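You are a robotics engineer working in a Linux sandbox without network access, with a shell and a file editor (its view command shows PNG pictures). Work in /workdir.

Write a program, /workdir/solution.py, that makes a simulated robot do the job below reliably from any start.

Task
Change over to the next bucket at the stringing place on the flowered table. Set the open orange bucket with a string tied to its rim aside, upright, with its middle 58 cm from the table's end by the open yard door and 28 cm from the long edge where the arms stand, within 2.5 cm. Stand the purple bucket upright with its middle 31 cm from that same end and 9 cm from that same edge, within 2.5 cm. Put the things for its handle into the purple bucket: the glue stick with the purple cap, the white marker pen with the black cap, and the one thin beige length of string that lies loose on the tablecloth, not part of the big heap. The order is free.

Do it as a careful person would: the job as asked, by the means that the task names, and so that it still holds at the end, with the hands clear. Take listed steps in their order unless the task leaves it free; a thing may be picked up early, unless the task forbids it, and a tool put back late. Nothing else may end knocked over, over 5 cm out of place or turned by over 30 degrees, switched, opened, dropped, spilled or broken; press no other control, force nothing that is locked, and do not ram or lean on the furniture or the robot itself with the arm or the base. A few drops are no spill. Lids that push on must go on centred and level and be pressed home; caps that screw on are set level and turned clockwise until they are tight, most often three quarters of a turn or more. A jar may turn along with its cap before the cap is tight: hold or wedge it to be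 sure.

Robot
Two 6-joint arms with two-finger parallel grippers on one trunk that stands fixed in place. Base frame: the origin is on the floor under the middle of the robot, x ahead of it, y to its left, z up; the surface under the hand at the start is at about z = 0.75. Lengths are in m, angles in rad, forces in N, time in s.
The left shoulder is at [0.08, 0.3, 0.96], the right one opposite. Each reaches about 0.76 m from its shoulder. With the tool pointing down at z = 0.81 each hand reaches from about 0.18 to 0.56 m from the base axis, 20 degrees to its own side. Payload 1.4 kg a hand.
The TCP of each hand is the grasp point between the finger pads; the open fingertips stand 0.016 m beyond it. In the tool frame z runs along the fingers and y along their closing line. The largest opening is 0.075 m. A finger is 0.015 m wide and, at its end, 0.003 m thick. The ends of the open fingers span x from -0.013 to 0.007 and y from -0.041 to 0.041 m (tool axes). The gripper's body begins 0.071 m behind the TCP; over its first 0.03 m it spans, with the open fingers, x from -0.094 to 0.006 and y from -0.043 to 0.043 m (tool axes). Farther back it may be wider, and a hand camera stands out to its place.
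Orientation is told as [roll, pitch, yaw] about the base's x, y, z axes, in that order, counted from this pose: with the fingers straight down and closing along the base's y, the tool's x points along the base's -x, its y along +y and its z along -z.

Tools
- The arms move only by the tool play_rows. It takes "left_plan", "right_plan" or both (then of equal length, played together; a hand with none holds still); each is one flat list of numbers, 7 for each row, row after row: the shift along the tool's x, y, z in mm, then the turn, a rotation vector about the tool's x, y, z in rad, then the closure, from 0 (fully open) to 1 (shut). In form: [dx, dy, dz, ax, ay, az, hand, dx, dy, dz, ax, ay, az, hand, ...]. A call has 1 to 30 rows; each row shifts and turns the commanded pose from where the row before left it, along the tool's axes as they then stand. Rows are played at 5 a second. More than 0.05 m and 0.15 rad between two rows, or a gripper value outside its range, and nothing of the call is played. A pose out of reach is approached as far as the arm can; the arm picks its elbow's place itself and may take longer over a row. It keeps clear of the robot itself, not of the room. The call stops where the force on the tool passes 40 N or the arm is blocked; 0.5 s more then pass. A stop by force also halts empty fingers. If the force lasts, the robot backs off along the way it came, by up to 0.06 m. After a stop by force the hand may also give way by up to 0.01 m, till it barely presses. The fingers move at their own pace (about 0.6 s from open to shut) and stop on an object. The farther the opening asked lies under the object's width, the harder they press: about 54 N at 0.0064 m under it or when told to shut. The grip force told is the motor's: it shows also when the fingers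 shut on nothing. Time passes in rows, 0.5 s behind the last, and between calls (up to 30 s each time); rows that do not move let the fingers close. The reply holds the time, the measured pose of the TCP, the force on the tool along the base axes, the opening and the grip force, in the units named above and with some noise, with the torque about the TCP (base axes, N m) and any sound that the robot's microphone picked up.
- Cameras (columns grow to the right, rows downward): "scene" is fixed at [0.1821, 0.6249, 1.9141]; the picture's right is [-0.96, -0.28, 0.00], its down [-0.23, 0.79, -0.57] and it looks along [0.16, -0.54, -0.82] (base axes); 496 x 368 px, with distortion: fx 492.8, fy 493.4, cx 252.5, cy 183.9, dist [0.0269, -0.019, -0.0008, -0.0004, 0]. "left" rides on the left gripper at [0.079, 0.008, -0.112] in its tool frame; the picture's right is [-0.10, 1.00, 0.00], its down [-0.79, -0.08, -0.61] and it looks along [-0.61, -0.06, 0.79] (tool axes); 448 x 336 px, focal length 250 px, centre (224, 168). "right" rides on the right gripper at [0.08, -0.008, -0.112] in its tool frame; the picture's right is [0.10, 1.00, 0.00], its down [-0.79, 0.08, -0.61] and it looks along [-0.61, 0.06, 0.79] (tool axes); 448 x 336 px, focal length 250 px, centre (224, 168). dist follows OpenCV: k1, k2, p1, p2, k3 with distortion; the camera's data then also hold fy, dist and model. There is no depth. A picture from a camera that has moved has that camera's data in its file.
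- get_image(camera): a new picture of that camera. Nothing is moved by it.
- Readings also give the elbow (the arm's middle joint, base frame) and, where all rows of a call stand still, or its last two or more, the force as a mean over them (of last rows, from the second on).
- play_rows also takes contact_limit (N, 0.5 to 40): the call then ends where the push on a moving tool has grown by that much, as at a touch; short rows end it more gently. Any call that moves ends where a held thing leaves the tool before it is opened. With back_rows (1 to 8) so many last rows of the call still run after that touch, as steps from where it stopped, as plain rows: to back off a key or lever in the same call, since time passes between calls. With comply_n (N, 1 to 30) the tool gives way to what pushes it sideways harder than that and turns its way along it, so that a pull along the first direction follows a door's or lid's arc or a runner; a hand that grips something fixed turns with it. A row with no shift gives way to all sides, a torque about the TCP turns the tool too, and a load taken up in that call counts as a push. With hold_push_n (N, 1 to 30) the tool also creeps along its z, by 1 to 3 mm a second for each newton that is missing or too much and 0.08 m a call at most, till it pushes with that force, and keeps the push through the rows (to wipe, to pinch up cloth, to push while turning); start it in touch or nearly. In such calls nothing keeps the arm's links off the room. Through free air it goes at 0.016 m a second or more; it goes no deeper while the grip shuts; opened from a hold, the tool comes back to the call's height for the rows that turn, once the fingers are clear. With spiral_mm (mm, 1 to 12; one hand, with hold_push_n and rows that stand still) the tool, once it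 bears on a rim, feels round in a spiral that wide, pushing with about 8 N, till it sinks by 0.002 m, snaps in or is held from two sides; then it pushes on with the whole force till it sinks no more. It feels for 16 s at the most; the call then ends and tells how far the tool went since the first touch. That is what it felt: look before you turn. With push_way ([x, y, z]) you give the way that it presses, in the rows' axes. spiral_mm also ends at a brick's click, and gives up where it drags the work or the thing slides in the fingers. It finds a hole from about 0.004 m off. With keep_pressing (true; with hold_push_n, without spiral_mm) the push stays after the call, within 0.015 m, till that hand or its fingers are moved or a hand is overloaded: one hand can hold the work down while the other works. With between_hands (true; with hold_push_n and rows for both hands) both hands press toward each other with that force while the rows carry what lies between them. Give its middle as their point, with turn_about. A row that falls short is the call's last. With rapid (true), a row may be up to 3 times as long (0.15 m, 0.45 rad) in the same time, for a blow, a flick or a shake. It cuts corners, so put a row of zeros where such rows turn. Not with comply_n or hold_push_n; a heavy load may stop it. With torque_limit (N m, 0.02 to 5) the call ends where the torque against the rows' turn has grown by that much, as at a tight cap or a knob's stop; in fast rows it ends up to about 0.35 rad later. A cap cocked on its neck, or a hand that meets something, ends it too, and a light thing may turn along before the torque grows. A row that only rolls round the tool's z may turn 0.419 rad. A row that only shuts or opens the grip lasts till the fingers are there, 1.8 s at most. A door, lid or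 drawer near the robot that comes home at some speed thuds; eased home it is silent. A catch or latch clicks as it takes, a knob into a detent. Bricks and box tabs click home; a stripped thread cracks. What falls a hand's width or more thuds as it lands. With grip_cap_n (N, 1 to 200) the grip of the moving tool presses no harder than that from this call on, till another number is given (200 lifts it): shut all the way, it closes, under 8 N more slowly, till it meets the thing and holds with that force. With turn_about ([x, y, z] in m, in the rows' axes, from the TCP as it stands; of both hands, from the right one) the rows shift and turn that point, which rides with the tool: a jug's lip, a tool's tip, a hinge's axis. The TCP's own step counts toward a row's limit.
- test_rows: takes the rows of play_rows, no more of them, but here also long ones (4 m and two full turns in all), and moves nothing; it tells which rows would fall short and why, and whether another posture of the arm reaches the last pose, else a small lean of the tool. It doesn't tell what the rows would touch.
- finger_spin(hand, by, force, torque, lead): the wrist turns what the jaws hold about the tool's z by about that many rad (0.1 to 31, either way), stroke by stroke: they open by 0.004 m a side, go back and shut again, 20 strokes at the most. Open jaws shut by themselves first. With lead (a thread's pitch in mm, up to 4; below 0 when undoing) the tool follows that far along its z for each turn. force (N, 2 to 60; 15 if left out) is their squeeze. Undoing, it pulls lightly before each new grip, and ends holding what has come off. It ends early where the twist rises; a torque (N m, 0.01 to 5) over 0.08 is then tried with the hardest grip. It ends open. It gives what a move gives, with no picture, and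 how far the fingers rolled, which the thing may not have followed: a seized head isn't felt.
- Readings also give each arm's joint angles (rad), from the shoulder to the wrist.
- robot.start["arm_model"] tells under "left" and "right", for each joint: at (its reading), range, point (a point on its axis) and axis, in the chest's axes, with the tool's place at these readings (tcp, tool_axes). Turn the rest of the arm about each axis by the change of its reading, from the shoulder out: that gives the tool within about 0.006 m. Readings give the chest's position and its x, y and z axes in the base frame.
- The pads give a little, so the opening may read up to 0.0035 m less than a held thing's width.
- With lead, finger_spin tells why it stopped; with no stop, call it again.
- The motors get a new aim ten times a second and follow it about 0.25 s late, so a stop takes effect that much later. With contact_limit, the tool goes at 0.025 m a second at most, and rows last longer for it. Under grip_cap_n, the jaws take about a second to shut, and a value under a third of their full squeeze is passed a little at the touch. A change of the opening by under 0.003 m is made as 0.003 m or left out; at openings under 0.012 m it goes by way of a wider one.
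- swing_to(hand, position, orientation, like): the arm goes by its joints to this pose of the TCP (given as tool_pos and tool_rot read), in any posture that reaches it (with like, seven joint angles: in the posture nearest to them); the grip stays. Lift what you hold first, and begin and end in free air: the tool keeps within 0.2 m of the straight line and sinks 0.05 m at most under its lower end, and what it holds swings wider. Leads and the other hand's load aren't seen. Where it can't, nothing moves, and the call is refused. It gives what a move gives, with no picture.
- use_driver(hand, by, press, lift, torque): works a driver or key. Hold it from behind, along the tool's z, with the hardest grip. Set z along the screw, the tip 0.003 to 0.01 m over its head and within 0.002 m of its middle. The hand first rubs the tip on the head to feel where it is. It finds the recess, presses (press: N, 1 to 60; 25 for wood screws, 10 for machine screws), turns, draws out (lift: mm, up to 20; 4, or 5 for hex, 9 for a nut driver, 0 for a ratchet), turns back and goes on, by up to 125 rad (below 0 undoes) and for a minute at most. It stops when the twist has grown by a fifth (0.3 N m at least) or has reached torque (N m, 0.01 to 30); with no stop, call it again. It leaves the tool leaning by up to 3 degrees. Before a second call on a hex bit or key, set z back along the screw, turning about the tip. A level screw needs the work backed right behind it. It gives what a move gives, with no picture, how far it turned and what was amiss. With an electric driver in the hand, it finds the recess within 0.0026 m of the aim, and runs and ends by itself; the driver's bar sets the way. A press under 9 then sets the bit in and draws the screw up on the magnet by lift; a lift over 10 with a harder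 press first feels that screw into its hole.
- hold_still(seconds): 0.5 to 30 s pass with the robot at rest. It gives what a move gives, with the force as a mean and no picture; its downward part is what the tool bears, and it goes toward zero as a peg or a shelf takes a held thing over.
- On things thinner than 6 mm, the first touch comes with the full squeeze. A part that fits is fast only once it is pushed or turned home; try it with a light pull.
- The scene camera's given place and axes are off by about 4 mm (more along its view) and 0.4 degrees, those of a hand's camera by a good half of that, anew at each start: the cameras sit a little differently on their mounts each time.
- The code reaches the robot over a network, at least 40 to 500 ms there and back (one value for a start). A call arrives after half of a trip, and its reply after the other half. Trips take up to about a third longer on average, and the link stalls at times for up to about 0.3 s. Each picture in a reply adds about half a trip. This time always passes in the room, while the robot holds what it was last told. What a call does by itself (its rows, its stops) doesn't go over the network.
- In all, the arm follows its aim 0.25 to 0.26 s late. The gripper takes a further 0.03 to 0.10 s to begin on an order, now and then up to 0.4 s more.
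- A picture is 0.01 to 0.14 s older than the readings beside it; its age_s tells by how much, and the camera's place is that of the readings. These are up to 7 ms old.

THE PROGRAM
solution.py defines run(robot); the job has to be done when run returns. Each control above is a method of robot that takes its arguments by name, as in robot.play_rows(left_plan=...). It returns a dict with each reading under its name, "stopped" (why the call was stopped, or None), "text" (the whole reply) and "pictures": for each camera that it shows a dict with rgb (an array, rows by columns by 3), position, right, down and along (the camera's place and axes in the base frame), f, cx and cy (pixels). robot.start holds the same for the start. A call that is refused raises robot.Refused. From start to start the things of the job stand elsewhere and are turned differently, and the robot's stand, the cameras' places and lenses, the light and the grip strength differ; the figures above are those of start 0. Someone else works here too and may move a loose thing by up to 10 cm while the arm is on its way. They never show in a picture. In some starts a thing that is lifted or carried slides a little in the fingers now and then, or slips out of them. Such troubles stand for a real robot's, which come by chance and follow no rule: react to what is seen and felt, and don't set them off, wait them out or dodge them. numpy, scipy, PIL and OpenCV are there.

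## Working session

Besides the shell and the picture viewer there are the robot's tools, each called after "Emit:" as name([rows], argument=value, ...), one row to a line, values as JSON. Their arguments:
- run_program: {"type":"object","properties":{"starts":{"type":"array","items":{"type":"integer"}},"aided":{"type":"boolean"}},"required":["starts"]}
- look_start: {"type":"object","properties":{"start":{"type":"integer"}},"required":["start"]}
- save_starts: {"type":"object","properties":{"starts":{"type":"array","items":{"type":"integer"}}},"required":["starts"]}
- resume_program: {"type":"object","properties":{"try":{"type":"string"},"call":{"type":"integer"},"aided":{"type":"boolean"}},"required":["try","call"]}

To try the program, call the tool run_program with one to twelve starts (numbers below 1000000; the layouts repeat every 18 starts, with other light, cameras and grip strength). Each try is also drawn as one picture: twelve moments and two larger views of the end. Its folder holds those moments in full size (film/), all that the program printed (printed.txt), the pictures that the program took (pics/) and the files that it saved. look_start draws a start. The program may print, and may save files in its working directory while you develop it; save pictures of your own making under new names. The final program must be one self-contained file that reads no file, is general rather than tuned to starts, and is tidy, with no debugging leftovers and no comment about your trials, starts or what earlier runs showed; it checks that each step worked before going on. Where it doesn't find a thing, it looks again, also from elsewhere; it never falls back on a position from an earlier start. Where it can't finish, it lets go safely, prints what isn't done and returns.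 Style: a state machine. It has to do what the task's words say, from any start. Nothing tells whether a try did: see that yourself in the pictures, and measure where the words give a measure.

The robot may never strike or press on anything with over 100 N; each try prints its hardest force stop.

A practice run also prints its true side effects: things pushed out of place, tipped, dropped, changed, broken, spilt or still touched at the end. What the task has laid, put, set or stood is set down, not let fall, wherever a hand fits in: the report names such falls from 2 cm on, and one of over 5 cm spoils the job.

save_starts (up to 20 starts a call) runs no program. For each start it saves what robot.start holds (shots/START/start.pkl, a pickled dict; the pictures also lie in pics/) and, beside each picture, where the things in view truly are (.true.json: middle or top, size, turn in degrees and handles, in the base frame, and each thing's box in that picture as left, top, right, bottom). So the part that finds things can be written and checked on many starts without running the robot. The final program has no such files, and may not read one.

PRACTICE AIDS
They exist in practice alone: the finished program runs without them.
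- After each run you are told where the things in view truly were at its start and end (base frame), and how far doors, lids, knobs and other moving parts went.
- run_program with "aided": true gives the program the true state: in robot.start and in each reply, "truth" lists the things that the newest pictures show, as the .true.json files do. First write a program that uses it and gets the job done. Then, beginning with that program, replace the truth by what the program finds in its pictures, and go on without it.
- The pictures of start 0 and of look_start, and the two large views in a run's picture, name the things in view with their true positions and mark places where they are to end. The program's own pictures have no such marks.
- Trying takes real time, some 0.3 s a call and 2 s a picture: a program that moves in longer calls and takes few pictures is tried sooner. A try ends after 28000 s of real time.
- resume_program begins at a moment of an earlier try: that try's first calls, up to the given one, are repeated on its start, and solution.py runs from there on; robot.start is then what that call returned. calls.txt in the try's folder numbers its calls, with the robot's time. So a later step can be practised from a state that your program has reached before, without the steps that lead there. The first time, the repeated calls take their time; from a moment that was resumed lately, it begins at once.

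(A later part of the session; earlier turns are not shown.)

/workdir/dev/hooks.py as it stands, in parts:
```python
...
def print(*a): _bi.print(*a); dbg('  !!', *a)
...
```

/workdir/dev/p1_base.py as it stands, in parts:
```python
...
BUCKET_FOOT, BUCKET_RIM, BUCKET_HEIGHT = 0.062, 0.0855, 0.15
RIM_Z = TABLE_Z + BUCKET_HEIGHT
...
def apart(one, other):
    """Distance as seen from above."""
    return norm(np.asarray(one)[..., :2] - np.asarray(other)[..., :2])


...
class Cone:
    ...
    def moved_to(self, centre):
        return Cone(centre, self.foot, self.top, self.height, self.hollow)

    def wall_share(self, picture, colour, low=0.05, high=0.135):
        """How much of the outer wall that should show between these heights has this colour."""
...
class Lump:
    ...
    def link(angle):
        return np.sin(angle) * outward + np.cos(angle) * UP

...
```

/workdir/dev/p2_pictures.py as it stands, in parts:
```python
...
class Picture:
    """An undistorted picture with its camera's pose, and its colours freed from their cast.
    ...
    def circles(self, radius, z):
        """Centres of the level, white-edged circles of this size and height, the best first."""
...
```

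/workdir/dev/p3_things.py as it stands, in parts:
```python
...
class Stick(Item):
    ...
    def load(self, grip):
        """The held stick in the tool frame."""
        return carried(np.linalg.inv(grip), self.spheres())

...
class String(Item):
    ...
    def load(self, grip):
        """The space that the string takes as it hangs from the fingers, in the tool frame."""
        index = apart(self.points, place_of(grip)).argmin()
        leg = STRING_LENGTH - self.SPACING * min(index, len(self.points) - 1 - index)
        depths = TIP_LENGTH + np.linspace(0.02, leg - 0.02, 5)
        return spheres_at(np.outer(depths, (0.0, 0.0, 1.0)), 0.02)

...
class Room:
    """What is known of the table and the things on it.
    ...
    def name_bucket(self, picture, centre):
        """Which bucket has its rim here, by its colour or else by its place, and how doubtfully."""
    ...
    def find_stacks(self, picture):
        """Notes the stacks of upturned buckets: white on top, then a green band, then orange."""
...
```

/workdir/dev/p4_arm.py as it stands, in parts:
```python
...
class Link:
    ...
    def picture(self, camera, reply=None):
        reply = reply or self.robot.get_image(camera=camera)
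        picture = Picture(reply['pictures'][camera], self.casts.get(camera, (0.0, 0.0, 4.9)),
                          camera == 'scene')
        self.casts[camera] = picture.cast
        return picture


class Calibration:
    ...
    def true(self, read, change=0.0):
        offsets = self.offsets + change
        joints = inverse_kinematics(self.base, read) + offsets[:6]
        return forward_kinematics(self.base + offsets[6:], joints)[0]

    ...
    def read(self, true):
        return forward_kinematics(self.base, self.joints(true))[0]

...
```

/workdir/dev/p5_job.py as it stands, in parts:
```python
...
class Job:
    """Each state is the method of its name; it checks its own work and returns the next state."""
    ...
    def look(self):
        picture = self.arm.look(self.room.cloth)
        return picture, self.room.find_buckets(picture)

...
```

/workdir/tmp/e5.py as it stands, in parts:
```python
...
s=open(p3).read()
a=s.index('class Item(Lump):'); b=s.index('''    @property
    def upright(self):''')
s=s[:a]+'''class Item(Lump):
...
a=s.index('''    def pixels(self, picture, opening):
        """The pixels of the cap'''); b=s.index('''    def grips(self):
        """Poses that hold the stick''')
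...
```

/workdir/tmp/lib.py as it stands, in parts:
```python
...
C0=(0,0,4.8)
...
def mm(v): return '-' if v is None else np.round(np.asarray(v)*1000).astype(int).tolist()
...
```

```bash
cd /workdir; cat dev/p5_job.py
```

```text
# ----------------------------------------------------------------------------- state machine

class State(Enum):
    SURVEY = auto()
    CHOOSE = auto()
    REACH_BUCKET = auto()
    GRIP_BUCKET = auto()
    CARRY_BUCKET = auto()
    SET_BUCKET_DOWN = auto()
    FIND_ITEM = auto()
    REACH_ITEM = auto()
    GRIP_ITEM = auto()
    CARRY_ITEM = auto()
    STOW_ITEM = auto()
    CHECK_ITEM = auto()
    RECOVER = auto()
    INSPECT = auto()
    FINISH = auto()
    DONE = auto()


class Job:
    """Each state is the method of its name; it checks its own work and returns the next state."""

    MAX_SURVEYS = 2
    MAX_ATTEMPTS = 8
    MAX_STEPS = 260
    WELL_PLACED = 0.011
    HOVER = 0.06

    # Side, x, y and yaw in degrees of the first looks along the table; the later ones are spares.
    SURVEY_VIEWS = (('right', 0.38, -0.33, 65), ('right', 0.39, -0.13, -70),
                    ('left', 0.37, 0.21, 85), ('left', 0.43, 0.22, 25),
                    ('left', 0.4, 0.2, -75), ('right', 0.42, -0.1, 30),
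                    ('left', 0.44, 0.3, 60), ('left', 0.34, 0.15, 60), ('left', 0.4, 0.42, 90))

    def __init__(self, robot):
        self.link = Link(robot)
        self.arms = [Arm(self.link, side) for side in ('left', 'right')]
        self.room = Room()
        self.surveys, self.surveyed = 0, False
        self.arm = self.thing = None
        self.plan = NO_PLAN
        self.holding = False
        self.cleared = Counter()
        self.set_down = {}
        self.pickup = self.lost = None
        self.released = NO_SPHERES
        self.may_carry_on = False
        self.grip_cost = 0.0

    def run(self):
        state, steps = State.SURVEY, 0
        while state is not State.DONE:
            steps += 1
            if steps > self.MAX_STEPS and state is State.CHOOSE:
                state = State.FINISH
            try:
                state = getattr(self, state.name.lower())()
            except SETBACKS as setback:
                print(f'{state.name}: {setback}')
                failed_again = state is State.RECOVER or steps > self.MAX_STEPS
                state = State.FINISH if failed_again else State.RECOVER

    # Moving about and looking.

    def use(self, arm):
        """Lets one arm work, with the other one out of its way."""
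        if self.arm not in (None, arm):
            self.arm.travel(self.arm.rest, self.room.obstacles())
        self.arm = arm

    def look(self):
        picture = self.arm.look(self.room.cloth)
        return picture, self.room.find_buckets(picture)

    def views_of(self, target, count, height=RIM_Z + 0.035):
        """Pictures of the target from different sides, each with the buckets that it shows."""
        eyes = []
        for _ in range(count):
            arms = [self.arm] if self.holding else self.arms
            plan = plan_view(arms, self.room, target, eyes, height)
            if not plan.arm:
                return
            self.use(plan.arm)
            self.arm.travel(plan.poses, self.room.obstacles())
            if not self.holding:
                self.arm.set_gap(FULL_GAP)
            picture, buckets = self.look()
            eyes.append(picture.eye)
            yield picture, buckets

    def overview(self):
        self.use(None)
        picture = self.link.picture('scene')
        return picture, self.room.find_buckets(picture)

    def glance(self):
        """The buckets that the scene camera sees past the arms."""
        return self.room.find_buckets(self.link.picture('scene'))

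    def confirm(self, bucket):
        """Whether the bucket shows to the scene camera, or else in a look at where it was."""
        return bucket in self.glance() or any(
            bucket in buckets for _, buckets in self.views_of(bucket.centre, 2))

    def search(self, near):
        """Pictures of where a thing was, then of the whole table, nearest parts first."""
        if near is not None:
            yield from self.views_of(near, 2)
        yield self.overview()
        spots = [self.room.table.point(place)
                 for place in zip(*combinations((0.07, 0.22, 0.38), np.arange(0.1, 0.95, 0.16)))]
        origin = self.room.table.point(PURPLE_PLACE) if near is None else near
        for spot in sorted(spots, key=lambda spot: apart(spot, origin)):
            yield from self.views_of(spot, 1, TABLE_Z + STACK_HEIGHT + 0.035)

    def find_bucket(self, bucket):
        near = None if bucket.centre is None else at_height(bucket.centre, RIM_Z - 0.05)
        bucket.missing = True
        if not any(bucket in buckets for _, buckets in self.search(near)):
            bucket.attempts = self.MAX_ATTEMPTS
            raise Setback(f'the {bucket.name} is not seen standing on the table')

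    def begin(self, thing):
        self.thing = thing
        thing.attempts += 1
        return State.REACH_BUCKET if isinstance(thing, Bucket) else State.FIND_ITEM

    def may_try(self, thing):
        return thing.attempts < self.MAX_ATTEMPTS

    # What to do next.

    def survey(self):
        room = self.room
        self.surveys += 1
        for arm in self.arms:
            arm.follow([arm.raised(arm.pose, place_of(arm.rest)[2])], 0.03)
            arm.travel(arm.rest, room.obstacles())
        room.study(self.link.picture('scene'))
        pictures = []
        for number, (side, x, y, yaw) in enumerate(self.SURVEY_VIEWS):
            if number >= 4 and room.table.corner is not None and all(
                    bucket.centre is not None for bucket in room.buckets):
                break
            self.use(next(arm for arm in self.arms if arm.side == side))
            view = make_pose((x, y, TABLE_Z + 0.245), attitude(np.radians(yaw)))
            self.arm.travel(self.arm.raised(view, 0.0), room.obstacles())
            picture = self.arm.look(room.cloth)
            if self.arm.calibration.done:
                room.study(picture)
                pictures.append(picture)
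        if room.table.corner is None:
            raise Setback("the table's corner is not seen")
        room.heap.fit(room.table)
        for bucket in room.buckets:
            if bucket.centre is None:
                self.find_bucket(bucket)
            bucket.attempts = 0
        for item in room.items:
            for picture in pictures:
                if item.find(picture, room):
                    break
        self.surveyed = True
        return State.CHOOSE

    def choose(self):
        """First both buckets are moved, then the items fetched, then the buckets set exactly."""
        room = self.room
        if not self.surveyed:
            return State.SURVEY if self.surveys < self.MAX_SURVEYS else State.FINISH
        astray = [bucket for bucket in room.buckets
                  if room.miss(bucket) > self.WELL_PLACED and self.may_try(bucket)]
        for bucket in astray:
            if bucket not in self.set_down or apart(bucket.centre, self.set_down[bucket]) > 0.03:
                return self.begin(bucket)
        for item in room.items:
            if item not in room.stowed and self.may_try(item):
                return self.begin(item)
        if astray:
            return self.begin(min(astray, key=lambda bucket: bucket.attempts))
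        return State.INSPECT

    def grip_among(self, item, *things):
        """The best grip at the item if only these of the things that can be moved were there."""
        room = self.room
        obstacles = room.obstacles(*room.items, *room.buckets) + list(things)
        return plan_grip(self.arms, room, item, obstacles)

    def space_to_leave(self, bucket):
        """Spheres round what the bucket would hinder: grips at items, the purple bucket's way."""
        room, spheres = self.room, [NO_SPHERES]
        at_place = bucket.moved_to(room.table.point(bucket.place))
        for item in filter(self.may_try, room.loose_items()):
            free = self.grip_among(item)
            if self.grip_among(item, bucket, at_place).cost > free.cost + 1.2:
                poses = column_above(free.poses, (0.0, 0.04, 0.08))
                spheres.append(free.arm.spheres(poses, item.gap).reshape(-1, 4))
        if bucket is room.orange and room.purple not in self.set_down:
            way = np.linspace(room.purple.centre, room.table.point(PURPLE_PLACE), 8)
            spheres.append(spheres_at(at_height(way, RIM_Z), BUCKET_RIM - 0.015))
        return np.concatenate(spheres)

    # Moving a bucket.

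    def reach_bucket(self):
        room, bucket = self.room, self.thing
        keep_free, steady = self.space_to_leave(bucket), False
        for looks in range(5):
            way = plan_way(room, bucket, keep_free)
            self.plan = NO_PLAN if way is None else plan_carry(self.arms, room, bucket, way)
            if not self.plan.arm or apart(way[0], way[-1]) < 0.005:
                self.set_down[bucket] = bucket.centre
                raise Setback(f'there is no clear way for the {bucket.name}')
            hover = shifted(self.plan.poses[0], self.HOVER * UP)
            if looks and self.is_at(hover):
                return State.GRIP_BUCKET
            self.use(self.plan.arm)
            self.arm.travel(hover, room.obstacles())
            self.arm.set_gap(bucket.gap)
            expected = bucket.centre
            if not looks:
                self.glance()
            seen = bucket in self.look()[1]
            if steady and apart(bucket.centre, expected) < 0.008:
                return State.GRIP_BUCKET
            if not seen:
                self.find_bucket(bucket)
            steady = apart(bucket.centre, expected) < 0.02
        raise Setback(f'the {bucket.name} does not stay in its place')

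    def is_at(self, pose):
        miss = difference(self.plan.arm.pose, pose)
        return self.arm is self.plan.arm and norm(miss[:3]) < 0.03 and norm(miss[3:]) < 0.3

    def grip_bucket(self):
        arm, grip = self.arm, self.plan.poses[0]
        arm.follow([shifted(grip, 0.045 * UP)])
        arm.settle(shifted(grip, 0.042 * UP), 0.004)
        if arm.feel_down(place_of(grip)[2], 0.003) > 0.012:
            raise Setback(f'the fingers met something above the {self.thing.name}')
        arm.settle(grip, 0.003)
        self.close_on_thing(grip)
        return State.CARRY_BUCKET

    def close_on_thing(self, grip):
        self.arm.set_gap(0.0)
        self.holding, self.pickup, self.may_carry_on = True, grip, False
        self.check_hold()

    def has_hold(self):
        """The opening tells whether a bucket or a stick is between the fingers."""
        return self.holding and self.arm.gap >= self.thing.least_gap

    def check_hold(self):
        if not self.has_hold():
            raise Setback(f'the {self.thing.name} is not between the fingers')

    def carry_bucket(self):
        arm, bucket = self.arm, self.thing
        poses = shifted(self.plan.poses, bucket.LIFT * UP)
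        grip_to_centre = carried(np.linalg.inv(arm.pose), bucket.centre[None])
        try:
            arm.follow(poses[:1], 0.012)
            arm.settle(poses[0], 0.008)
            self.check_hold()
            arm.follow(poses[1:], 0.02)
            self.check_hold()
        finally:
            bucket.centre = at_height(carried(arm.pose, grip_to_centre)[0], TABLE_Z)
        return State.SET_BUCKET_DOWN

    def set_bucket_down(self):
        arm, bucket, end = self.arm, self.thing, self.plan.poses[-1]
        arm.follow([shifted(end, 0.018 * UP)], 0.01)
        arm.settle(shifted(end, 0.018 * UP), 0.003)
        arm.feel_down(place_of(end)[2], 0.008)
        self.let_go(bucket.gap)
        arm.follow([shifted(end, self.HOVER * UP)], 0.015)
        if bucket not in self.look()[1]:
            self.find_bucket(bucket)
        self.set_down[bucket] = bucket.centre
        return State.CHOOSE

    def let_go(self, gap):
        if self.holding and isinstance(self.thing, Item):
            self.thing.let_go_at = at_height(place_of(self.arm.pose), TABLE_Z)
        self.arm.set_gap(gap)
        self.holding, self.arm.load = False, NO_SPHERES

    # Fetching an item.

    def find_item(self):
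        room, item = self.room, self.thing
        near = item.let_go_at if item.centre is None else item.centre
        may_be_inside = (item.centre is None and near is not None
                         and apart(near, room.purple.centre) < 0.17)
        item.centre = None
        for picture, buckets in self.search(near):
            if item.find(picture, room):
                if norm(item.centre - picture.eye) < 0.42 or any(
                        item.find(closer, room) for closer, _ in self.views_of(item.centre, 1)):
                    for bucket in room.buckets:
                        if bucket not in buckets and apart(bucket.centre, item.centre) < 0.27:
                            self.confirm(bucket)
                    return State.REACH_ITEM
                item.centre = None
            if (may_be_inside and not picture.is_overview and room.purple in buckets
                    and room.find_in_bucket(item, picture)):
                return State.CHOOSE
        item.attempts += self.MAX_ATTEMPTS // 2
        raise Setback(f'the {item.name} is not seen on the table')

    def hindrance(self, item):
        """A bucket or another item that had better be taken out of the way of the item's grip."""
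        room = self.room
        sticks = [other for other in room.loose_items() if other not in (item, room.string)]
        for others, staying in ((room.buckets, ()), (sticks, room.buckets)):
            free = self.grip_among(item, *staying)
            for other in filter(self.may_try, others):
                if (self.cleared[item, other] < 2
                        and self.grip_among(item, other, *staying).cost > free.cost + 2.0):
                    self.cleared[item, other] += 1
                    return other
        return None

    def reach_item(self):
        room, item = self.room, self.thing
        for looks in range(4):
            inertia = 4.0 if looks else 0.5
            self.plan = plan_grip(self.arms, room, item, room.obstacles(item), inertia)
            hover = self.plan.arm and shifted(self.plan.poses, self.HOVER * UP)
            if looks and self.plan.arm and self.is_at(hover):
                return State.GRIP_ITEM
            other = self.hindrance(item)
            if other is not None:
                return self.begin(other)
            if not self.plan.arm:
                raise Setback(f'there is no room to grip the {item.name}')
            self.use(self.plan.arm)
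            self.arm.travel(shifted(hover, 0.0 if item.upright else 0.04 * UP), room.obstacles())
            self.arm.set_gap(item.gap)
            picture, _ = self.look()
            if not item.find(picture, room, partly=True):
                item.failed_grips.append(self.plan.poses)
                raise Setback(f'the {item.name} is not where it was seen')
            if not item.upright:
                self.arm.follow([hover])
        raise Setback(f'the {item.name} does not stay in its place')

    def grip_item(self):
        arm, item, room, grip = self.arm, self.thing, self.room, self.plan.poses
        near = shifted(grip, (0.04 if item.upright else 0.025) * UP)
        arm.follow([near], 0.015)
        arm.settle(near)
        if arm.feel_down(place_of(grip)[2], 0.002 if item.upright else 0.018) > 0.012:
            raise Setback(f'the fingers met something above the {item.name}')
        if item.upright:
            arm.settle(grip)
        elif item is room.string:
            arm.set_gap(0.014)
            arm.press(8.0)
        self.close_on_thing(grip)
        arm.load = item.load(make_pose(at_height(place_of(arm.pose), place_of(grip)[2]),
                                       axes_of(arm.pose)))
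        lift = max(0.045, TABLE_Z - lowest(carried(grip, arm.load)))
        arm.follow([shifted(grip, 0.045 * UP), arm.raised(grip, place_of(grip)[2] + lift)], 0.012)
        self.check_hold()
        if item is room.string and item.stayed_behind(self.look()[0], room, place_of(grip)):
            raise Setback(f'the {item.name} still lies on the table')
        item.centre, self.may_carry_on, self.grip_cost = None, True, min(self.plan.cost, 11)
        return State.CARRY_ITEM

    def carry_item(self):
        arm, item, room = self.arm, self.thing, self.room
        confirmed = False
        for _ in range(4):
            self.plan = plan_release(arm, item, room)
            if self.plan.cost > max(8, self.grip_cost + 2) + 3 * len(item.failed_grips):
                self.may_carry_on = False
                raise Setback(f'the {item.name} can not be set into the bucket as it is held')
            arm.travel(self.plan.poses[0], room.obstacles(), 0.025)
            self.check_hold()
            if confirmed:
                return State.STOW_ITEM
            expected = room.purple.centre
            if not (room.purple in self.look()[1] or self.confirm(room.purple)):
                self.may_carry_on, self.lost = False, room.purple
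                raise Setback('the purple bucket is not where it was seen')
            confirmed = apart(room.purple.centre, expected) < 0.02
        raise Setback('the purple bucket does not stay in its place')

    def stow_item(self):
        arm, item, room = self.arm, self.thing, self.room
        above, inside, release = self.plan.poses
        arm.settle(above, 0.005)
        arm.follow([inside], 0.012)
        arm.settle(inside, 0.003)
        arm.follow([shifted(release, 0.025 * UP)], 0.01)
        arm.settle(shifted(release, 0.025 * UP), 0.003)
        solid = isinstance(item, Stick)
        height = arm.feel_down(place_of(release)[2], 0.015 if solid else 0.003)
        if height > 0.02:
            room.snags.append(lower_end(carried(arm.pose, arm.load)) - room.purple.centre)
            raise Setback(f'the {item.name} met something above the floor of the bucket')
        if solid and height > -0.015:
            arm.press(2.5)
        self.check_hold()
        self.released = carried(arm.pose, arm.load) if solid else NO_SPHERES
        self.let_go(arm.gap + 0.014)
        arm.follow([inside, shifted(inside, 0.05 * UP)], 0.012)
        return State.CHECK_ITEM

    def check_item(self):
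        room, item = self.room, self.thing
        for picture, buckets in self.views_of(at_height(room.purple.centre, FLOOR_Z), 3):
            if room.purple in buckets and room.find_in_bucket(item, picture, self.released):
                return State.CHOOSE
        raise Setback(f'the {item.name} is not seen in the bucket')

    # After a setback, and at the end.

    def put_down(self):
        """Sets down what the hand still holds: a bucket where it is, an item near where it was."""
        arm, thing = self.arm, self.thing
        if self.has_hold():
            if not isinstance(thing, Bucket):
                spot = plan_put_back(arm, self.room, thing, self.pickup)
                arm.travel(shifted(spot, self.HOVER * UP), self.room.obstacles(thing), 0.025)
            arm.feel_down(place_of(self.pickup)[2], 0.006)
        self.let_go(max(arm.gap + 0.014, 0.03))

    def recover(self):
        arm, thing = self.arm, self.thing
        if arm is None:
            return State.CHOOSE
        if self.has_hold() and self.may_carry_on:
            self.may_carry_on = False
            return State.CARRY_ITEM
        if self.holding and not isinstance(thing, Bucket):
            thing.failed_grips.append(self.pickup)
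        self.put_down()
        arm.follow([arm.raised(arm.pose, min(place_of(arm.pose)[2] + 0.08, RIM_Z + 0.06))], 0.015)
        self.overview()
        lost, self.lost = self.lost or thing, None
        if isinstance(lost, Bucket) and self.may_try(lost):
            self.find_bucket(lost)
        return State.CHOOSE

    def inspect(self):
        """A last look at both buckets, with the hands clear."""
        room = self.room
        _, seen = self.overview()
        for bucket in room.buckets:
            if bucket not in seen and self.may_try(bucket):
                self.find_bucket(bucket)
        if any(room.miss(bucket) > 1.5 * self.WELL_PLACED and self.may_try(bucket)
               for bucket in room.buckets):
            return State.CHOOSE
        return State.FINISH

    def finish(self):
        room = self.room
        try:
            if self.holding:
                self.put_down()
            self.use(None)
        except SETBACKS as setback:
            print(f'The arm stays where it is: {setback}')
        undone = [f'the {item.name} is not in the purple bucket'
                  for item in room.items if item not in room.stowed]
        undone += [f'the {bucket.name} is not at its place' for bucket in room.buckets
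                   if room.table.corner is None or bucket.centre is None
                   or room.miss(bucket) > PLACE_TOLERANCE]
        print('Not done: ' + '; '.join(undone) + '.' if undone else 'The job is done.')
        return State.DONE


def run(robot):
    Job(robot).run()
```

```bash
cd /workdir; head -40 runs/024_start405/calls.txt | cut -c1-200; cat runs/024_start405/pics/000_scene.json | head -50; grep -n "class Cone" -A45 dev/p1_base.py
```

```text
1 1.6 s play_rows
2 5.3 s play_rows
3 6.8 s play_rows
4 9.4 s play_rows
5 9.6 s get_image
6 17.9 s play_rows
7 19.1 s play_rows
8 19.3 s get_image
9 28.0 s play_rows
10 30.1 s play_rows
11 30.2 s get_image
12 36.3 s play_rows
13 39.2 s play_rows
14 39.4 s get_image
15 46.0 s play_rows
16 46.2 s get_image
17 60.1 s play_rows
18 65.0 s play_rows
19 66.5 s play_rows
20 66.6 s get_image
21 67.7 s get_image
22 70.3 s play_rows
23 71.2 s play_rows
24 72.3 s play_rows
25 73.3 s play_rows
26 74.5 s play_rows
27 75.3 s play_rows
28 76.2 s play_rows
29 77.0 s play_rows
30 77.9 s play_rows
31 78.8 s play_rows
32 79.6 s play_rows
33 81.1 s play_rows
34 82.5 s play_rows
35 83.4 s play_rows
36 87.5 s play_rows
37 88.7 s play_rows
38 89.6 s play_rows
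39 90.6 s play_rows
40 91.5 s play_rows
{"position": [0.831, -0.0104, 1.6506], "right": [0.0117, 0.9999, 0.0], "down": [0.8399, -0.0099, -0.5427], "along": [-0.5426, 0.0064, -0.84], "f": 452.2, "cx": 252.5, "cy": 183.9, "fy": 452.7, "dist": [0.0269, -0.019, -0.0008, -0.0004, 0], "model": "radial", "age_s": 0.039}181:class Cone:
182-    """A round, tapering thing that stands on the table: a bucket, or a stack of upturned ones."""
183-
184-    def __init__(self, centre, foot, top, height, hollow=False):
185-        self.centre = centre
186-        self.foot, self.top, self.height, self.hollow = foot, top, height, hollow
187-
188-    def radius_at(self, z):
189-        return self.foot + (self.top - self.foot) * ramp(z, TABLE_Z, TABLE_Z + self.height)
190-
191-    def distance(self, points):
192-        radius, rise = apart(points, self.centre), points[..., 2] - TABLE_Z
193-        flare = self.top - self.foot
194-        share = ((radius - self.foot) * flare + rise * self.height) / (flare**2 + self.height**2)
195-        share = np.clip(share, 0.0, 1.0)
196-        side = np.hypot(radius - self.foot - share * flare, rise - share * self.height)
197-        if self.hollow:
198-            return side
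199-        ends = np.maximum(rise - self.height, -rise)
200-        return np.where(radius < self.radius_at(points[..., 2]), np.maximum(ends, -side), side)
201-
202-    def spheres(self):
203-        heights = TABLE_Z + np.linspace(0.02, self.height, 4)
204-        return spheres_at(at_height(self.centre, heights), self.radius_at(heights))
205-
206-    def moved_to(self, centre):
207-        return Cone(centre, self.foot, self.top, self.height, self.hollow)
208-
209-    def wall_share(self, picture, colour, low=0.05, high=0.135):
210-        """How much of the outer wall that should show between these heights has this colour."""
211-        angle, z = combinations(degrees(0, 355, 5), TABLE_Z + np.linspace(low, high, 6))
212-        points = at_height(self.centre + self.radius_at(z)[:, None] * heading(angle), z)
213-        normals = heading(angle) - (self.top - self.foot) / self.height * UP
214-        facing = (unit(picture.eye - points) * normals).sum(-1) > 0.12
215-        return picture.sample(colour * picture.valid, points[facing]).sum() / max(facing.sum(), 40)
216-
217-
218-class Lump:
219-    """A thing of any shape, as a set of spheres."""
220-
221-    def __init__(self, spheres):
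222-        self.balls = spheres
223-
224-    def distance(self, points):
225-        least = np.full(points.shape[:-1], np.inf)
226-        spheres = self.spheres()
```

Emit:
save_starts(starts=[405,500,501,502,503,504,505,506,507,508,509,510,511,512,513,514,515,516,517,518])

```text
shots/405: start.pkl, pics/000_scene.true.json, pics/000_right.true.json, pics/000_left.true.json
shots/500: start.pkl, pics/000_scene.true.json, pics/000_right.true.json, pics/000_left.true.json
shots/501: start.pkl, pics/000_scene.true.json, pics/000_right.true.json, pics/000_left.true.json
shots/502: start.pkl, pics/000_scene.true.json, pics/000_right.true.json, pics/000_left.true.json
shots/503: start.pkl, pics/000_scene.true.json, pics/000_right.true.json, pics/000_left.true.json
shots/504: start.pkl, pics/000_scene.true.json, pics/000_right.true.json, pics/000_left.true.json
shots/505: start.pkl, pics/000_scene.true.json, pics/000_right.true.json, pics/000_left.true.json
shots/506: start.pkl, pics/000_scene.true.json, pics/000_right.true.json, pics/000_left.true.json
shots/507: start.pkl, pics/000_scene.true.json, pics/000_right.true.json, pics/000_left.true.json
shots/508: start.pkl, pics/000_scene.true.json, pics/000_right.true.json, pics/000_left.true.json
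shots/509: start.pkl, pics/000_scene.true.json, pics/000_right.true.json, pics/000_left.true.json
shots/510: start.pkl, pics/000_scene.true.json, pics/000_right.true.json, pics/000_left.true.json
shots/511: start.pkl, pics/000_scene.true.json, pics/000_right.true.json, pics/000_left.true.json
shots/512: start.pkl, pics/000_scene.true.json, pics/000_right.true.json, pics/000_left.true.json
shots/513: start.pkl, pics/000_scene.true.json, pics/000_right.true.json, pics/000_left.true.json
shots/514: start.pkl, pics/000_scene.true.json, pics/000_right.true.json, pics/000_left.true.json
shots/515: start.pkl, pics/000_scene.true.json, pics/000_right.true.json, pics/000_left.true.json
shots/516: start.pkl, pics/000_scene.true.json, pics/000_right.true.json, pics/000_left.true.json
shots/517: start.pkl, pics/000_scene.true.json, pics/000_right.true.json, pics/000_left.true.json
shots/518: start.pkl, pics/000_scene.true.json, pics/000_right.true.json, pics/000_left.true.json
```

```bash
cd /workdir; cat > tmp/t_name.py <<'E'
exec(open('tmp/lib.py').read())
import os
from PIL import Image
def truth(n):
    out={}
    for cam in ('scene','left','right'):
        t=json.load(open(f'shots/{n}/pics/000_{cam}.true.json'))
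        for e in (t if isinstance(t,list) else t.get('things',t)):
            out[e['name']]=e
    return out
ns=sorted(int(n) for n in os.listdir('shots') if n.isdigit())
if len(sys.argv)>1: ns=[int(a) for a in sys.argv[1:]]
for n in ns:
    st=pickle.load(open(f'shots/{n}/start.pkl','rb'))
    T=truth(n)
    def pos(k):
        e=T.get(k); 
        return None if e is None else np.array(e.get('middle',e.get('top')))
    O,P=pos('paper bucket with a string'),pos('paper bucket')
    p=Picture(st['pictures']['scene'],C0,True)
    r=Room(); r.find_stacks(p)
    row=[]
    for c in p.circles(BUCKET_RIM,RIM_Z):
        who='O' if O is not None and apart(c,O)<0.03 else 'P' if P is not None and apart(c,P)<0.03 else '?'
        sh=[b.moved_to(c).wall_share(p,b.colour(p)) for b in r.buckets]
        b,d=r.name_bucket(p,c)
        row.append(f"{who}:{sh[0]:.2f}/{sh[1]:.2f}->{b.name[0].upper() if b else '-'}{d}" + ('!!' if b and b.name[0].upper()!=who else ''))
    print(n,n%18,np.round(p.cast,2),' '.join(row))
E
python -c "
import json;t=json.load(open('shots/405/pics/000_scene.true.json'));print(type(t)); print(str(t)[:500])"; python tmp/t_name.py; grep -n "class Link" -A50 dev/p4_arm.py
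```

```text
<class 'dict'>
{'time_s': 0.0, 'things': [{'name': 'paper bucket with a string', 'centre': [0.365, -0.04, 0.826], 'size': [0.171, 0.173, 0.151], 'yaw': -66.0, 'tilt': 0, 'foot_top_z': [0.75, 0.901], 'box': [190, 159, 277, 251]}, {'name': 'work table', 'top': [0.55, -0.24, 0.75], 'size': [1.22, 0.56], 'yaw': -90.0, 'box': [-1, 185, 463, 372]}, {'name': 'paper bucket', 'centre': [0.54, 0.0, 0.825], 'size': [0.171, 0.171, 0.149], 'yaw': -90.0, 'tilt': 0, 'foot_top_z': [0.75, 0.899], 'box': [206, 235, 303, 340]}, 
3:class Link:
4-    """The calls to the robot, and its newest readings."""
5-
6-    def __init__(self, robot):
7-        self.robot = robot
8-        self.readings = robot.start
9-        self.casts = {}
10-
11-    def play(self, **arguments):
12-        """Plays rows; tells why they were stopped, or None."""
13-        try:
14-            self.readings = self.robot.play_rows(**arguments)
15-        except self.robot.Refused as refusal:
16-            raise Setback(f'a move was refused: {refusal}') from refusal
17-        return self.readings['stopped']
18-
19-    def picture(self, camera, reply=None):
20-        reply = reply or self.robot.get_image(camera=camera)
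21-        picture = Picture(reply['pictures'][camera], self.casts.get(camera, (0.0, 0.0, 4.9)),
22-                          camera == 'scene')
23-        self.casts[camera] = picture.cast
24-        return picture
25-
26-
27-class Calibration:
28-    """How an arm's true pose differs from the read one: six joint offsets and a shift."""
29-
30-    FIRST_DOUBT = np.array([0.007, 0.012, 0.025, 0.045, 0.045, 0.045, 0.02, 0.02, 0.02])
31-    DRIFT = np.repeat((0.002, 0.0007), (6, 3))
32-    UNEXPLAINED = np.repeat((0.001, 0.004), 3)
33-
34-    def __init__(self, base):
35-        self.base = base
36-        self.offsets = np.zeros(9)
37-        self.doubt = np.diag(self.FIRST_DOUBT**2)
38-        self.done = False
39-
40-    def true(self, read, change=0.0):
41-        offsets = self.offsets + change
42-        joints = inverse_kinematics(self.base, read) + offsets[:6]
43-        return forward_kinematics(self.base + offsets[6:], joints)[0]
44-
45-    def joints(self, true):
46-        return inverse_kinematics(self.base + self.offsets[6:], true) - self.offsets[:6]
47-
48-    def read(self, true):
49-        return forward_kinematics(self.base, self.joints(true))[0]
50-
51-    def update(self, read, locate):
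52-        """The true pose; a Kalman step learns from it if locate(guess, doubt) finds it."""
53-        guess = self.true(read)Traceback (most recent call last):
  File "/workdir/tmp/t_name.py", line 24, in <module>
    who='O' if O is not None and apart(c,O)<0.03 else 'P' if P is not None and apart(c,P)<0.03 else '?'
                                 ~~~~~^^^^^
  File "<string>", line 86, in apart
IndexError: too many indices for array: array is 0-dimensional, but 1 were indexed
```

```bash
cd /workdir; sed -i "s/e.get('middle',e.get('top'))/e.get('centre',e.get('top'))/; s/Picture(st\['pictures'\]\['scene'\],C0,True)/Picture(st['pictures']['scene'],(0,0,4.9),True)/" tmp/t_name.py; python tmp/t_name.py; grep -n "class Arm" -A190 dev/p4_arm.py | grep -n "def look" -A28
```

```text
0 0 [-0.04 -0.03  5.04] P:0.00/0.45->P1 O:0.80/0.00->O1 ?:0.00/0.00->-inf
1 1 [-0.04  0.03  4.73] P:0.00/0.87->P1 O:0.43/0.00->O1 ?:0.00/0.00->-inf ?:0.00/0.00->-inf ?:0.67/0.00->-inf ?:0.00/0.00->-inf
2 2 [-0.04 -0.03  5.07] P:0.00/0.88->P1 O:0.27/0.00->O1 ?:0.00/0.00->-inf ?:0.00/0.00->O2!! ?:0.00/0.00->-inf ?:0.26/0.00->-inf
3 3 [-0.08  0.07  4.79] P:0.00/0.79->P1 O:0.29/0.00->O1 ?:0.00/0.00->-inf ?:0.00/0.00->-inf ?:0.00/0.00->-inf ?:0.89/0.00->-inf
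4 4 [-0.08 -0.05  5.12] P:0.00/0.88->P1 O:0.23/0.00->O1 ?:0.00/0.00->O2!! ?:0.00/0.00->-inf
5 5 [-0.03 -0.01  5.18] P:0.00/0.78->P1 O:0.33/0.00->O1 ?:0.00/0.00->-inf ?:0.82/0.00->-inf ?:0.00/0.00->-inf
6 6 [-0.1   0.02  5.24] P:0.00/0.74->P1 O:0.58/0.00->O1 ?:0.00/0.00->-inf ?:0.48/0.00->-inf ?:0.00/0.00->-inf
7 7 [-0.02 -0.06  4.96] O:0.27/0.00->O1 P:0.00/0.75->P1
8 8 [ 0.01 -0.07  4.78] P:0.00/0.91->P1 O:0.49/0.00->O1 ?:0.00/0.00->O2!! ?:0.00/0.00->-inf ?:0.00/0.00->-inf
9 9 [-0.06 -0.08  5.06] P:0.00/0.81->P1 O:0.56/0.00->O1 ?:0.00/0.00->-inf ?:0.00/0.00->O2!! ?:0.00/0.00->-inf
10 10 [-0.    0.04  5.05] O:0.69/0.00->O1 P:0.00/0.49->P1 ?:0.00/0.00->-inf
11 11 [ 0.01 -0.05  4.97] P:0.00/0.87->P1 O:0.29/0.00->O1 ?:0.00/0.00->-inf
12 12 [ 0.01 -0.02  4.98] O:0.31/0.00->O1 P:0.01/0.79->P1 ?:0.00/0.00->-inf
13 13 [-0.01 -0.05  5.05] P:0.00/0.82->P1 O:0.39/0.00->O1 ?:0.03/0.00->-inf ?:0.00/0.00->-inf
14 14 [-0.   -0.02  4.76] P:0.00/0.81->P1 O:0.55/0.00->O1 ?:0.00/0.00->-inf ?:0.00/0.00->-inf ?:0.00/0.00->-inf
15 15 [-0.04  0.    5.02] P:0.00/0.87->P1 O:0.31/0.00->O1 ?:0.00/0.00->-inf ?:0.14/0.00->-inf ?:0.00/0.00->-inf
16 16 [-0.04 -0.01  5.03] P:0.00/0.76->P1 O:0.28/0.00->O1 ?:0.00/0.00->-inf
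17 17 [-0.12 -0.01  4.82] P:0.00/0.88->P1 O:0.12/0.00->O1 ?:0.85/0.00->-inf
100 10 [-0.02  0.04  5.06] O:0.63/0.00->O1 P:0.00/0.54->P1 ?:0.00/0.00->-inf ?:0.00/0.00->-inf ?:0.73/0.00->-inf
101 11 [-0.06  0.03  5.13] P:0.00/0.73->P1 O:0.34/0.00->O1 ?:0.00/0.00->-inf ?:0.47/0.00->-inf ?:0.00/0.00->-inf
102 12 [-0.04  0.04  4.94] O:0.29/0.00->O1 P:0.01/0.80->P1 ?:0.00/0.00->-inf ?:0.00/0.00->-inf ?:0.85/0.00->-inf ?:0.00/0.00->-inf
103 13 [-0.05  0.04  4.96] P:0.00/0.00->O2!! O:0.14/0.00->O1 ?:0.00/0.00->-inf ?:0.00/0.00->-inf ?:0.00/0.00->-inf ?:1.00/0.00->-inf
104 14 [-0.03 -0.04  4.96] P:0.00/0.86->P1 O:0.15/0.00->O1 ?:0.00/0.00->-inf ?:0.79/0.00->-inf ?:0.00/0.00->-inf ?:0.00/0.00->-inf
105 15 [-0.01 -0.01  5.05] P:0.00/0.74->P1 O:0.37/0.00->O1 ?:0.00/0.00->O2!! ?:0.00/0.00->-inf ?:0.00/0.00->-inf
106 16 [-0.01 -0.07  4.98] P:0.00/0.90->P1 O:0.28/0.00->O1 ?:0.00/0.00->O2!! ?:0.00/0.00->-inf
107 17 [-0.02 -0.03  5.33] P:0.00/0.75->P1 O:0.44/0.00->O1 ?:0.00/0.00->-inf ?:0.00/0.00->-inf ?:0.00/0.00->-inf
108 0 [-0.01 -0.06  4.9 ] P:0.00/0.83->P1 O:0.43/0.00->O1 ?:0.00/0.00->-inf
109 1 [ 0.01 -0.06  4.98] O:0.38/0.00->O1 P:0.00/0.85->P1 ?:0.00/0.00->-inf ?:0.84/0.00->-inf ?:0.00/0.00->-inf
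110 2 [-0.04 -0.02  4.83] P:0.00/0.80->P1 O:0.17/0.00->O1 ?:0.00/0.00->-inf ?:0.00/0.00->-inf
111 3 [ 0.03 -0.04  4.88] O:0.22/0.00->O1 P:0.00/0.75->P1 ?:0.56/0.00->-inf
112 4 [-0.01  0.02  4.82] P:0.01/0.73->P1 O:0.21/0.00->O1 ?:0.47/0.00->-inf
113 5 [-0.07  0.03  4.68] P:0.00/0.94->P1 O:0.38/0.00->O1 ?:0.00/0.00->-inf ?:0.00/0.00->-inf ?:0.00/0.00->-inf ?:0.00/0.00->-inf
114 6 [ 0.02 -0.09  4.88] P:0.00/0.76->P1 O:0.60/0.00->O1 ?:0.00/0.00->-inf ?:0.03/0.00->-inf
115 7 [-0.02 -0.07  4.91] O:0.31/0.00->O1 P:0.00/0.76->P1 ?:0.00/0.00->-inf ?:0.81/0.00->-inf ?:0.00/0.00->-inf ?:0.00/0.00->-inf
116 8 [-0.04  0.    4.94] P:0.00/0.86->P1 O:0.48/0.00->O1 ?:0.00/0.00->-inf
117 9 [-0.06 -0.06  4.89] P:0.00/0.85->P1 O:0.29/0.00->O1 ?:0.00/0.00->-inf
118 10 [ 0.   -0.09  4.98] P:0.00/0.85->P1 O:0.27/0.00->O1 ?:0.00/0.00->O2!! ?:0.00/0.00->-inf ?:0.00/0.00->-inf
119 11 [-0.02  0.02  5.  ] P:0.01/0.79->P1 O:0.42/0.00->O1 ?:0.15/0.00->-inf
200 2 [-0.06 -0.    5.09] P:0.00/0.81->P1 O:0.18/0.00->O1 ?:0.00/0.00->-inf ?:0.00/0.00->-inf ?:0.92/0.00->-inf ?:0.00/0.00->-inf
201 3 [-0.06 -0.02  5.05] P:0.00/0.84->P1 O:0.22/0.00->O1 ?:0.00/0.00->O2!! ?:0.00/0.00->-inf ?:0.60/0.00->-inf ?:0.00/0.00->-inf
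202 4 [-0.03  0.03  4.97] P:0.00/0.79->P1 O:0.34/0.00->O1 ?:0.45/0.00->-inf
203 5 [-0.04 -0.02  4.9 ] O:0.17/0.00->O1 P:0.00/0.87->P1 ?:0.00/0.00->-inf ?:0.00/0.00->-inf ?:0.83/0.00->-inf
204 6 [-0.05  0.    4.75] P:0.00/0.83->P1 O:0.54/0.00->O1 ?:0.00/0.00->O2!! ?:0.00/0.00->-inf ?:0.00/0.00->-inf
205 7 [-0.06 -0.    5.09] P:0.00/0.41->P1 O:0.16/0.00->O1 ?:0.00/0.00->-inf
206 8 [-0.06  0.01  4.99] P:0.00/0.17->P1 O:0.24/0.00->O1 ?:0.00/0.00->-inf ?:0.00/0.00->-inf
207 9 [-0.07  0.03  5.09] P:0.00/0.76->P1 O:0.33/0.00->O1 ?:0.00/0.00->-inf ?:0.78/0.00->-inf ?:0.00/0.00->-inf ?:0.00/0.00->-inf
208 10 [-0.03  0.03  5.14] O:0.71/0.00->O1 P:0.00/0.49->P1 ?:0.00/0.00->-inf
209 11 [ 0.01 -0.05  4.87] P:0.00/0.47->P1 O:0.71/0.00->O1 ?:0.00/0.00->-inf ?:0.00/0.00->O2!!
210 12 [-0.03 -0.05  5.04] P:0.00/0.85->P1 O:0.23/0.00->O1 ?:0.50/0.00->-inf ?:0.00/0.00->-inf ?:0.00/0.00->-inf
211 13 [-0.   -0.06  4.65] P:0.00/0.79->P1 O:0.50/0.00->O1 ?:0.00/0.00->-inf ?:0.00/0.00->-inf
212 14 [ 0.01 -0.06  4.99] P:0.00/0.90->P1 O:0.39/0.00->O1 ?:0.00/0.00->-inf ?:0.00/0.00->-inf ?:0.00/0.00->-inf
213 15 [ 0.01 -0.05  4.83] P:0.00/0.00->O2!! O:0.22/0.00->O1 ?:0.00/0.00->-inf ?:0.00/0.00->-inf ?:0.00/0.00->-inf
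214 16 [-0.07  0.02  4.95] P:0.00/0.66->P1 O:0.23/0.00->O1 ?:0.18/0.00->-inf ?:0.00/0.00->-inf ?:0.00/0.00->-inf
215 17 [-0.03 -0.05  5.12] P:0.00/0.78->P1 O:0.29/0.00->O1 ?:0.00/0.00->-inf ?:0.28/0.00->-inf
216 0 [-0.04  0.01  4.96] P:0.00/0.88->P1 O:0.43/0.00->O1 ?:0.00/0.00->-inf
217 1 [ 0.03 -0.09  4.81] P:0.00/0.83->P1 O:0.50/0.00->O1 ?:0.00/0.00->-inf ?:0.00/0.00->-inf
218 2 [-0.11  0.01  5.25] P:0.00/0.81->P1 O:0.23/0.00->O1 ?:0.00/0.00->-inf ?:0.00/0.00->-inf ?:0.00/0.00->-inf ?:0.82/0.00->-inf ?:0.00/0.00->-inf
219 3 [-0.05  0.03  4.9 ] P:0.00/0.74->P1 O:0.25/0.00->O1 ?:0.00/0.00->-inf ?:0.00/0.00->-inf ?:0.00/0.00->-inf ?:0.81/0.00->-inf ?:0.00/0.00->-inf ?:0.00/0.00->-inf
405 9 [-0.03 -0.1   4.91] O:0.14/0.00->O1 P:0.00/0.00->O2!! ?:0.00/0.00->-inf ?:0.00/0.00->-inf ?:0.00/0.00->O2!!
500 14 [ 0.03 -0.08  5.13] P:0.00/0.94->P1 O:0.30/0.00->O1 ?:0.00/0.00->-inf ?:0.00/0.00->-inf
501 15 [ 0.03 -0.08  4.82] O:0.26/0.00->O1 P:0.01/0.69->P1 ?:0.25/0.00->-inf
502 16 [-0.01 -0.05  4.92] P:0.00/0.95->P1 O:0.33/0.00->O1 ?:0.37/0.00->-inf
503 17 [-0.08  0.03  5.06] P:0.00/0.81->P1 O:0.16/0.00->O1 ?:0.00/0.00->-inf ?:0.86/0.00->-inf ?:0.00/0.00->-inf ?:0.00/0.00->-inf ?:0.00/0.00->-inf
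504 0 [-0.02 -0.02  4.63] P:0.01/0.85->P1 O:0.68/0.00->O1 ?:0.00/0.00->-inf ?:0.00/0.00->-inf ?:0.56/0.00->-inf
505 1 [ 0.02 -0.09  4.82] P:0.00/0.86->P1 O:0.43/0.00->O1 ?:0.00/0.00->O2!! ?:0.00/0.00->-inf ?:0.00/0.00->-inf
506 2 [-0.   -0.04  4.84] P:0.00/0.47->P1 O:0.78/0.00->O1 ?:0.04/0.00->-inf ?:0.00/0.00->-inf
507 3 [-0.05 -0.02  4.91] P:0.00/0.83->P1 O:0.18/0.00->O1 ?:0.00/0.00->-inf ?:0.00/0.00->-inf ?:0.00/0.00->-inf
508 4 [-0.04 -0.02  5.09] P:0.00/0.82->P1 O:0.35/0.00->O1 ?:0.00/0.00->-inf ?:0.00/0.00->-inf ?:0.18/0.00->-inf
509 5 [-0.06  0.    4.82] P:0.00/0.68->P1 O:0.16/0.00->O1 ?:0.00/0.00->-inf ?:0.00/0.00->-inf ?:0.00/0.00->-inf ?:0.00/0.00->-inf
510 6 [ 0.   -0.07  5.15] P:0.00/0.80->P1 O:0.64/0.00->O1 ?:0.00/0.00->-inf ?:0.00/0.00->-inf
511 7 [-0.03 -0.04  5.08] P:0.00/0.36->P1 O:0.25/0.00->O1
512 8 [-0.01 -0.03  4.71] P:0.00/0.85->P1 O:0.41/0.00->O1 ?:0.00/0.00->-inf
513 9 [ 0.01 -0.02  5.07] P:0.00/0.57->P1 O:0.32/0.00->O1 ?:0.00/0.00->-inf ?:0.00/0.00->-inf
514 10 [ 0.04 -0.09  5.11] O:0.68/0.00->O1 P:0.00/0.53->P1 ?:0.00/0.00->-inf ?:0.45/0.00->-inf
515 11 [-0.01 -0.02  4.83] P:0.00/0.48->P1 O:0.72/0.00->O1 ?:0.02/0.00->-inf
516 12 [-0.06 -0.01  4.89] P:0.00/0.83->P1 O:0.15/0.00->O1 ?:0.86/0.00->-inf ?:0.00/0.00->-inf ?:0.00/0.00->-inf ?:0.00/0.00->-inf
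517 13 [-0.08  0.01  5.26] P:0.00/0.83->P1 O:0.26/0.00->O1 ?:0.00/0.00->O2!! ?:0.00/0.00->-inf ?:0.00/0.00->-inf
518 14 [-0.04 -0.05  4.92] P:0.00/0.85->P1 O:0.13/0.00->O1 ?:0.00/0.00->-inf ?:0.00/0.00->-inf ?:0.86/0.00->-inf ?:0.00/0.00->-inf
38:106-    def look(self, cloth):
39-107-        """A picture of the hand's camera, with the pose that the cloth's pattern tells."""
40-108-        picture = self.link.picture(self.side)
41-109-        read = picture.camera @ np.linalg.inv(self.mount.given)
42-110-        if self.gap > 0.95 * FULL_GAP:
43-111-            self.mount.learn(picture, self.gap)
44-112-        self.mount.mask_hand(picture, self.gap)
45-113-        mount = self.mount.pose
46-114-        picture.camera = self.calibration.update(
47-115-            read, lambda guess, doubt: cloth.locate(picture, guess, doubt, mount)) @ mount
48-116-        return picture
49-117-
50-118-    def slack(self, poses):
51-119-        """For each pose, how far the tightest joint is from its limit; negative if out of reach."""
52-120-        joints = self.calibration.joints(poses)
53-121-        return np.minimum(joints - JOINT_LOW, JOINT_HIGH - joints).min(-1)
54-122-
55-123-    def spheres(self, poses, gap, load=NO_SPHERES):
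56-124-        """The space that the forearm, the hand and its load take at each pose."""
57-125-        links = forward_kinematics(self.base, inverse_kinematics(self.base, poses))[1]
58-126-        return np.concatenate([carried(poses, np.r_[hand_spheres(gap), load]), links], -2)
59-127-
60-128-    def effort(self, poses, gap, obstacles, load=NO_SPHERES, ample=0.03):
61-129-        """What each pose costs for want of clearance or reach; infinite where it can't be taken."""
62-130-        slack = self.slack(poses)
63-131-        reached = slack > 0.0
64-132-        room = clearance(self.spheres(poses[reached], gap, load), obstacles)
65-133-        costs = np.where(reached, ramp(slack, 0.25, 0.0)**2, np.inf)
66-134-        costs[reached] += np.where(room > 0.1 * ample, 4 * ramp(room, ample, 0.0)**2, np.inf)
```

```bash
cd /workdir; cat > tmp/t_rep.py <<'E'
exec(open('tmp/lib.py').read())
import os
from PIL import Image
def load(f):
    d=json.load(open(f[:-4]+'.json')); d['rgb']=np.array(Image.open(f).convert('RGB')); return d
class Rep(Fake):
    def get_image(s,camera): return {'pictures':{camera:s.next}}
run=sys.argv[1]; n=int(run.split('start')[1]); upto=int(sys.argv[2])
st=pickle.load(open(f'shots/{n}/start.pkl','rb'))
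rb=Rep(st); j=Job(rb); r=j.room
for i,f in enumerate(sorted(glob.glob(f'runs/{run}/pics/*.png'))[3:3+upto]):
    cam=f[:-4].split('_')[-1]; rb.next=load(f)
    if cam=='scene': p=j.link.picture('scene')
    else: p=next(a for a in j.arms if a.side==cam).look(r.cloth)
    r.find_stacks(p); row=[]
    for c in p.circles(BUCKET_RIM,RIM_Z):
        sh=[b.moved_to(c).wall_share(p,b.colour(p)) for b in r.buckets]
        b,d=r.name_bucket(p,c)
        row.append(f"{mm(c[:2])}:{sh[0]:.2f}/{sh[1]:.2f}->{b.name[0].upper() if b else '-'}{d}")
    (r.study if i<5 else r.find_buckets)(p)
    print(os.path.basename(f),' '.join(row),'| O',mm(r.orange.centre),'P',mm(r.purple.centre))
E
python tmp/t_rep.py 024_start405 14
```

```text
006_scene.png [368, -45]:0.09/0.00->-inf [543, -5]:0.00/0.00->O2 [119, -73]:0.00/0.00->-inf | O [543, -5, 750] P -
010_right.png  | O [543, -5, 750] P -
014_right.png [367, -43]:0.00/0.00->P2 [542, -5]:0.00/0.07->O0 | O [542, -5, 750] P [367, -43, 750]
018_left.png [543, 188]:0.33/0.00->-inf [370, 364]:0.00/0.00->-inf | O [542, -5, 750] P [367, -43, 750]
021_left.png [546, 174]:0.26/0.00->-inf [533, -2]:0.01/0.37->O0 [390, 415]:0.00/0.00->-inf | O [533, -2, 750] P [367, -43, 750]
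027_scene.png [543, -5]:0.00/0.00->O0 [116, -163]:0.00/0.00->-inf [367, -44]:0.11/0.00->P0 | O [543, -5, 750] P [367, -44, 750]
028_right.png [542, -5]:0.00/0.10->O0 | O [542, -5, 750] P [367, -44, 750]
058_right.png  | O [542, -5, 750] P [367, -44, 750]
061_scene.png [634, -210]:0.00/0.00->-inf [368, -44]:0.57/0.00->P0 | O [542, -5, 750] P [368, -44, 750]
062_right.png [366, -43]:0.01/0.00->P0 | O [542, -5, 750] P [366, -43, 750]
088_right.png [343, 75]:0.38/0.00->-inf | O [542, -5, 750] P [366, -43, 750]
092_left.png  | O [542, -5, 750] P [366, -43, 750]
093_scene.png [345, 73]:0.41/0.00->O1 [634, -210]:0.00/0.00->-inf | O [345, 73, 750] P [366, -43, 750]
096_left.png  | O [345, 73, 750] P [366, -43, 750]
```

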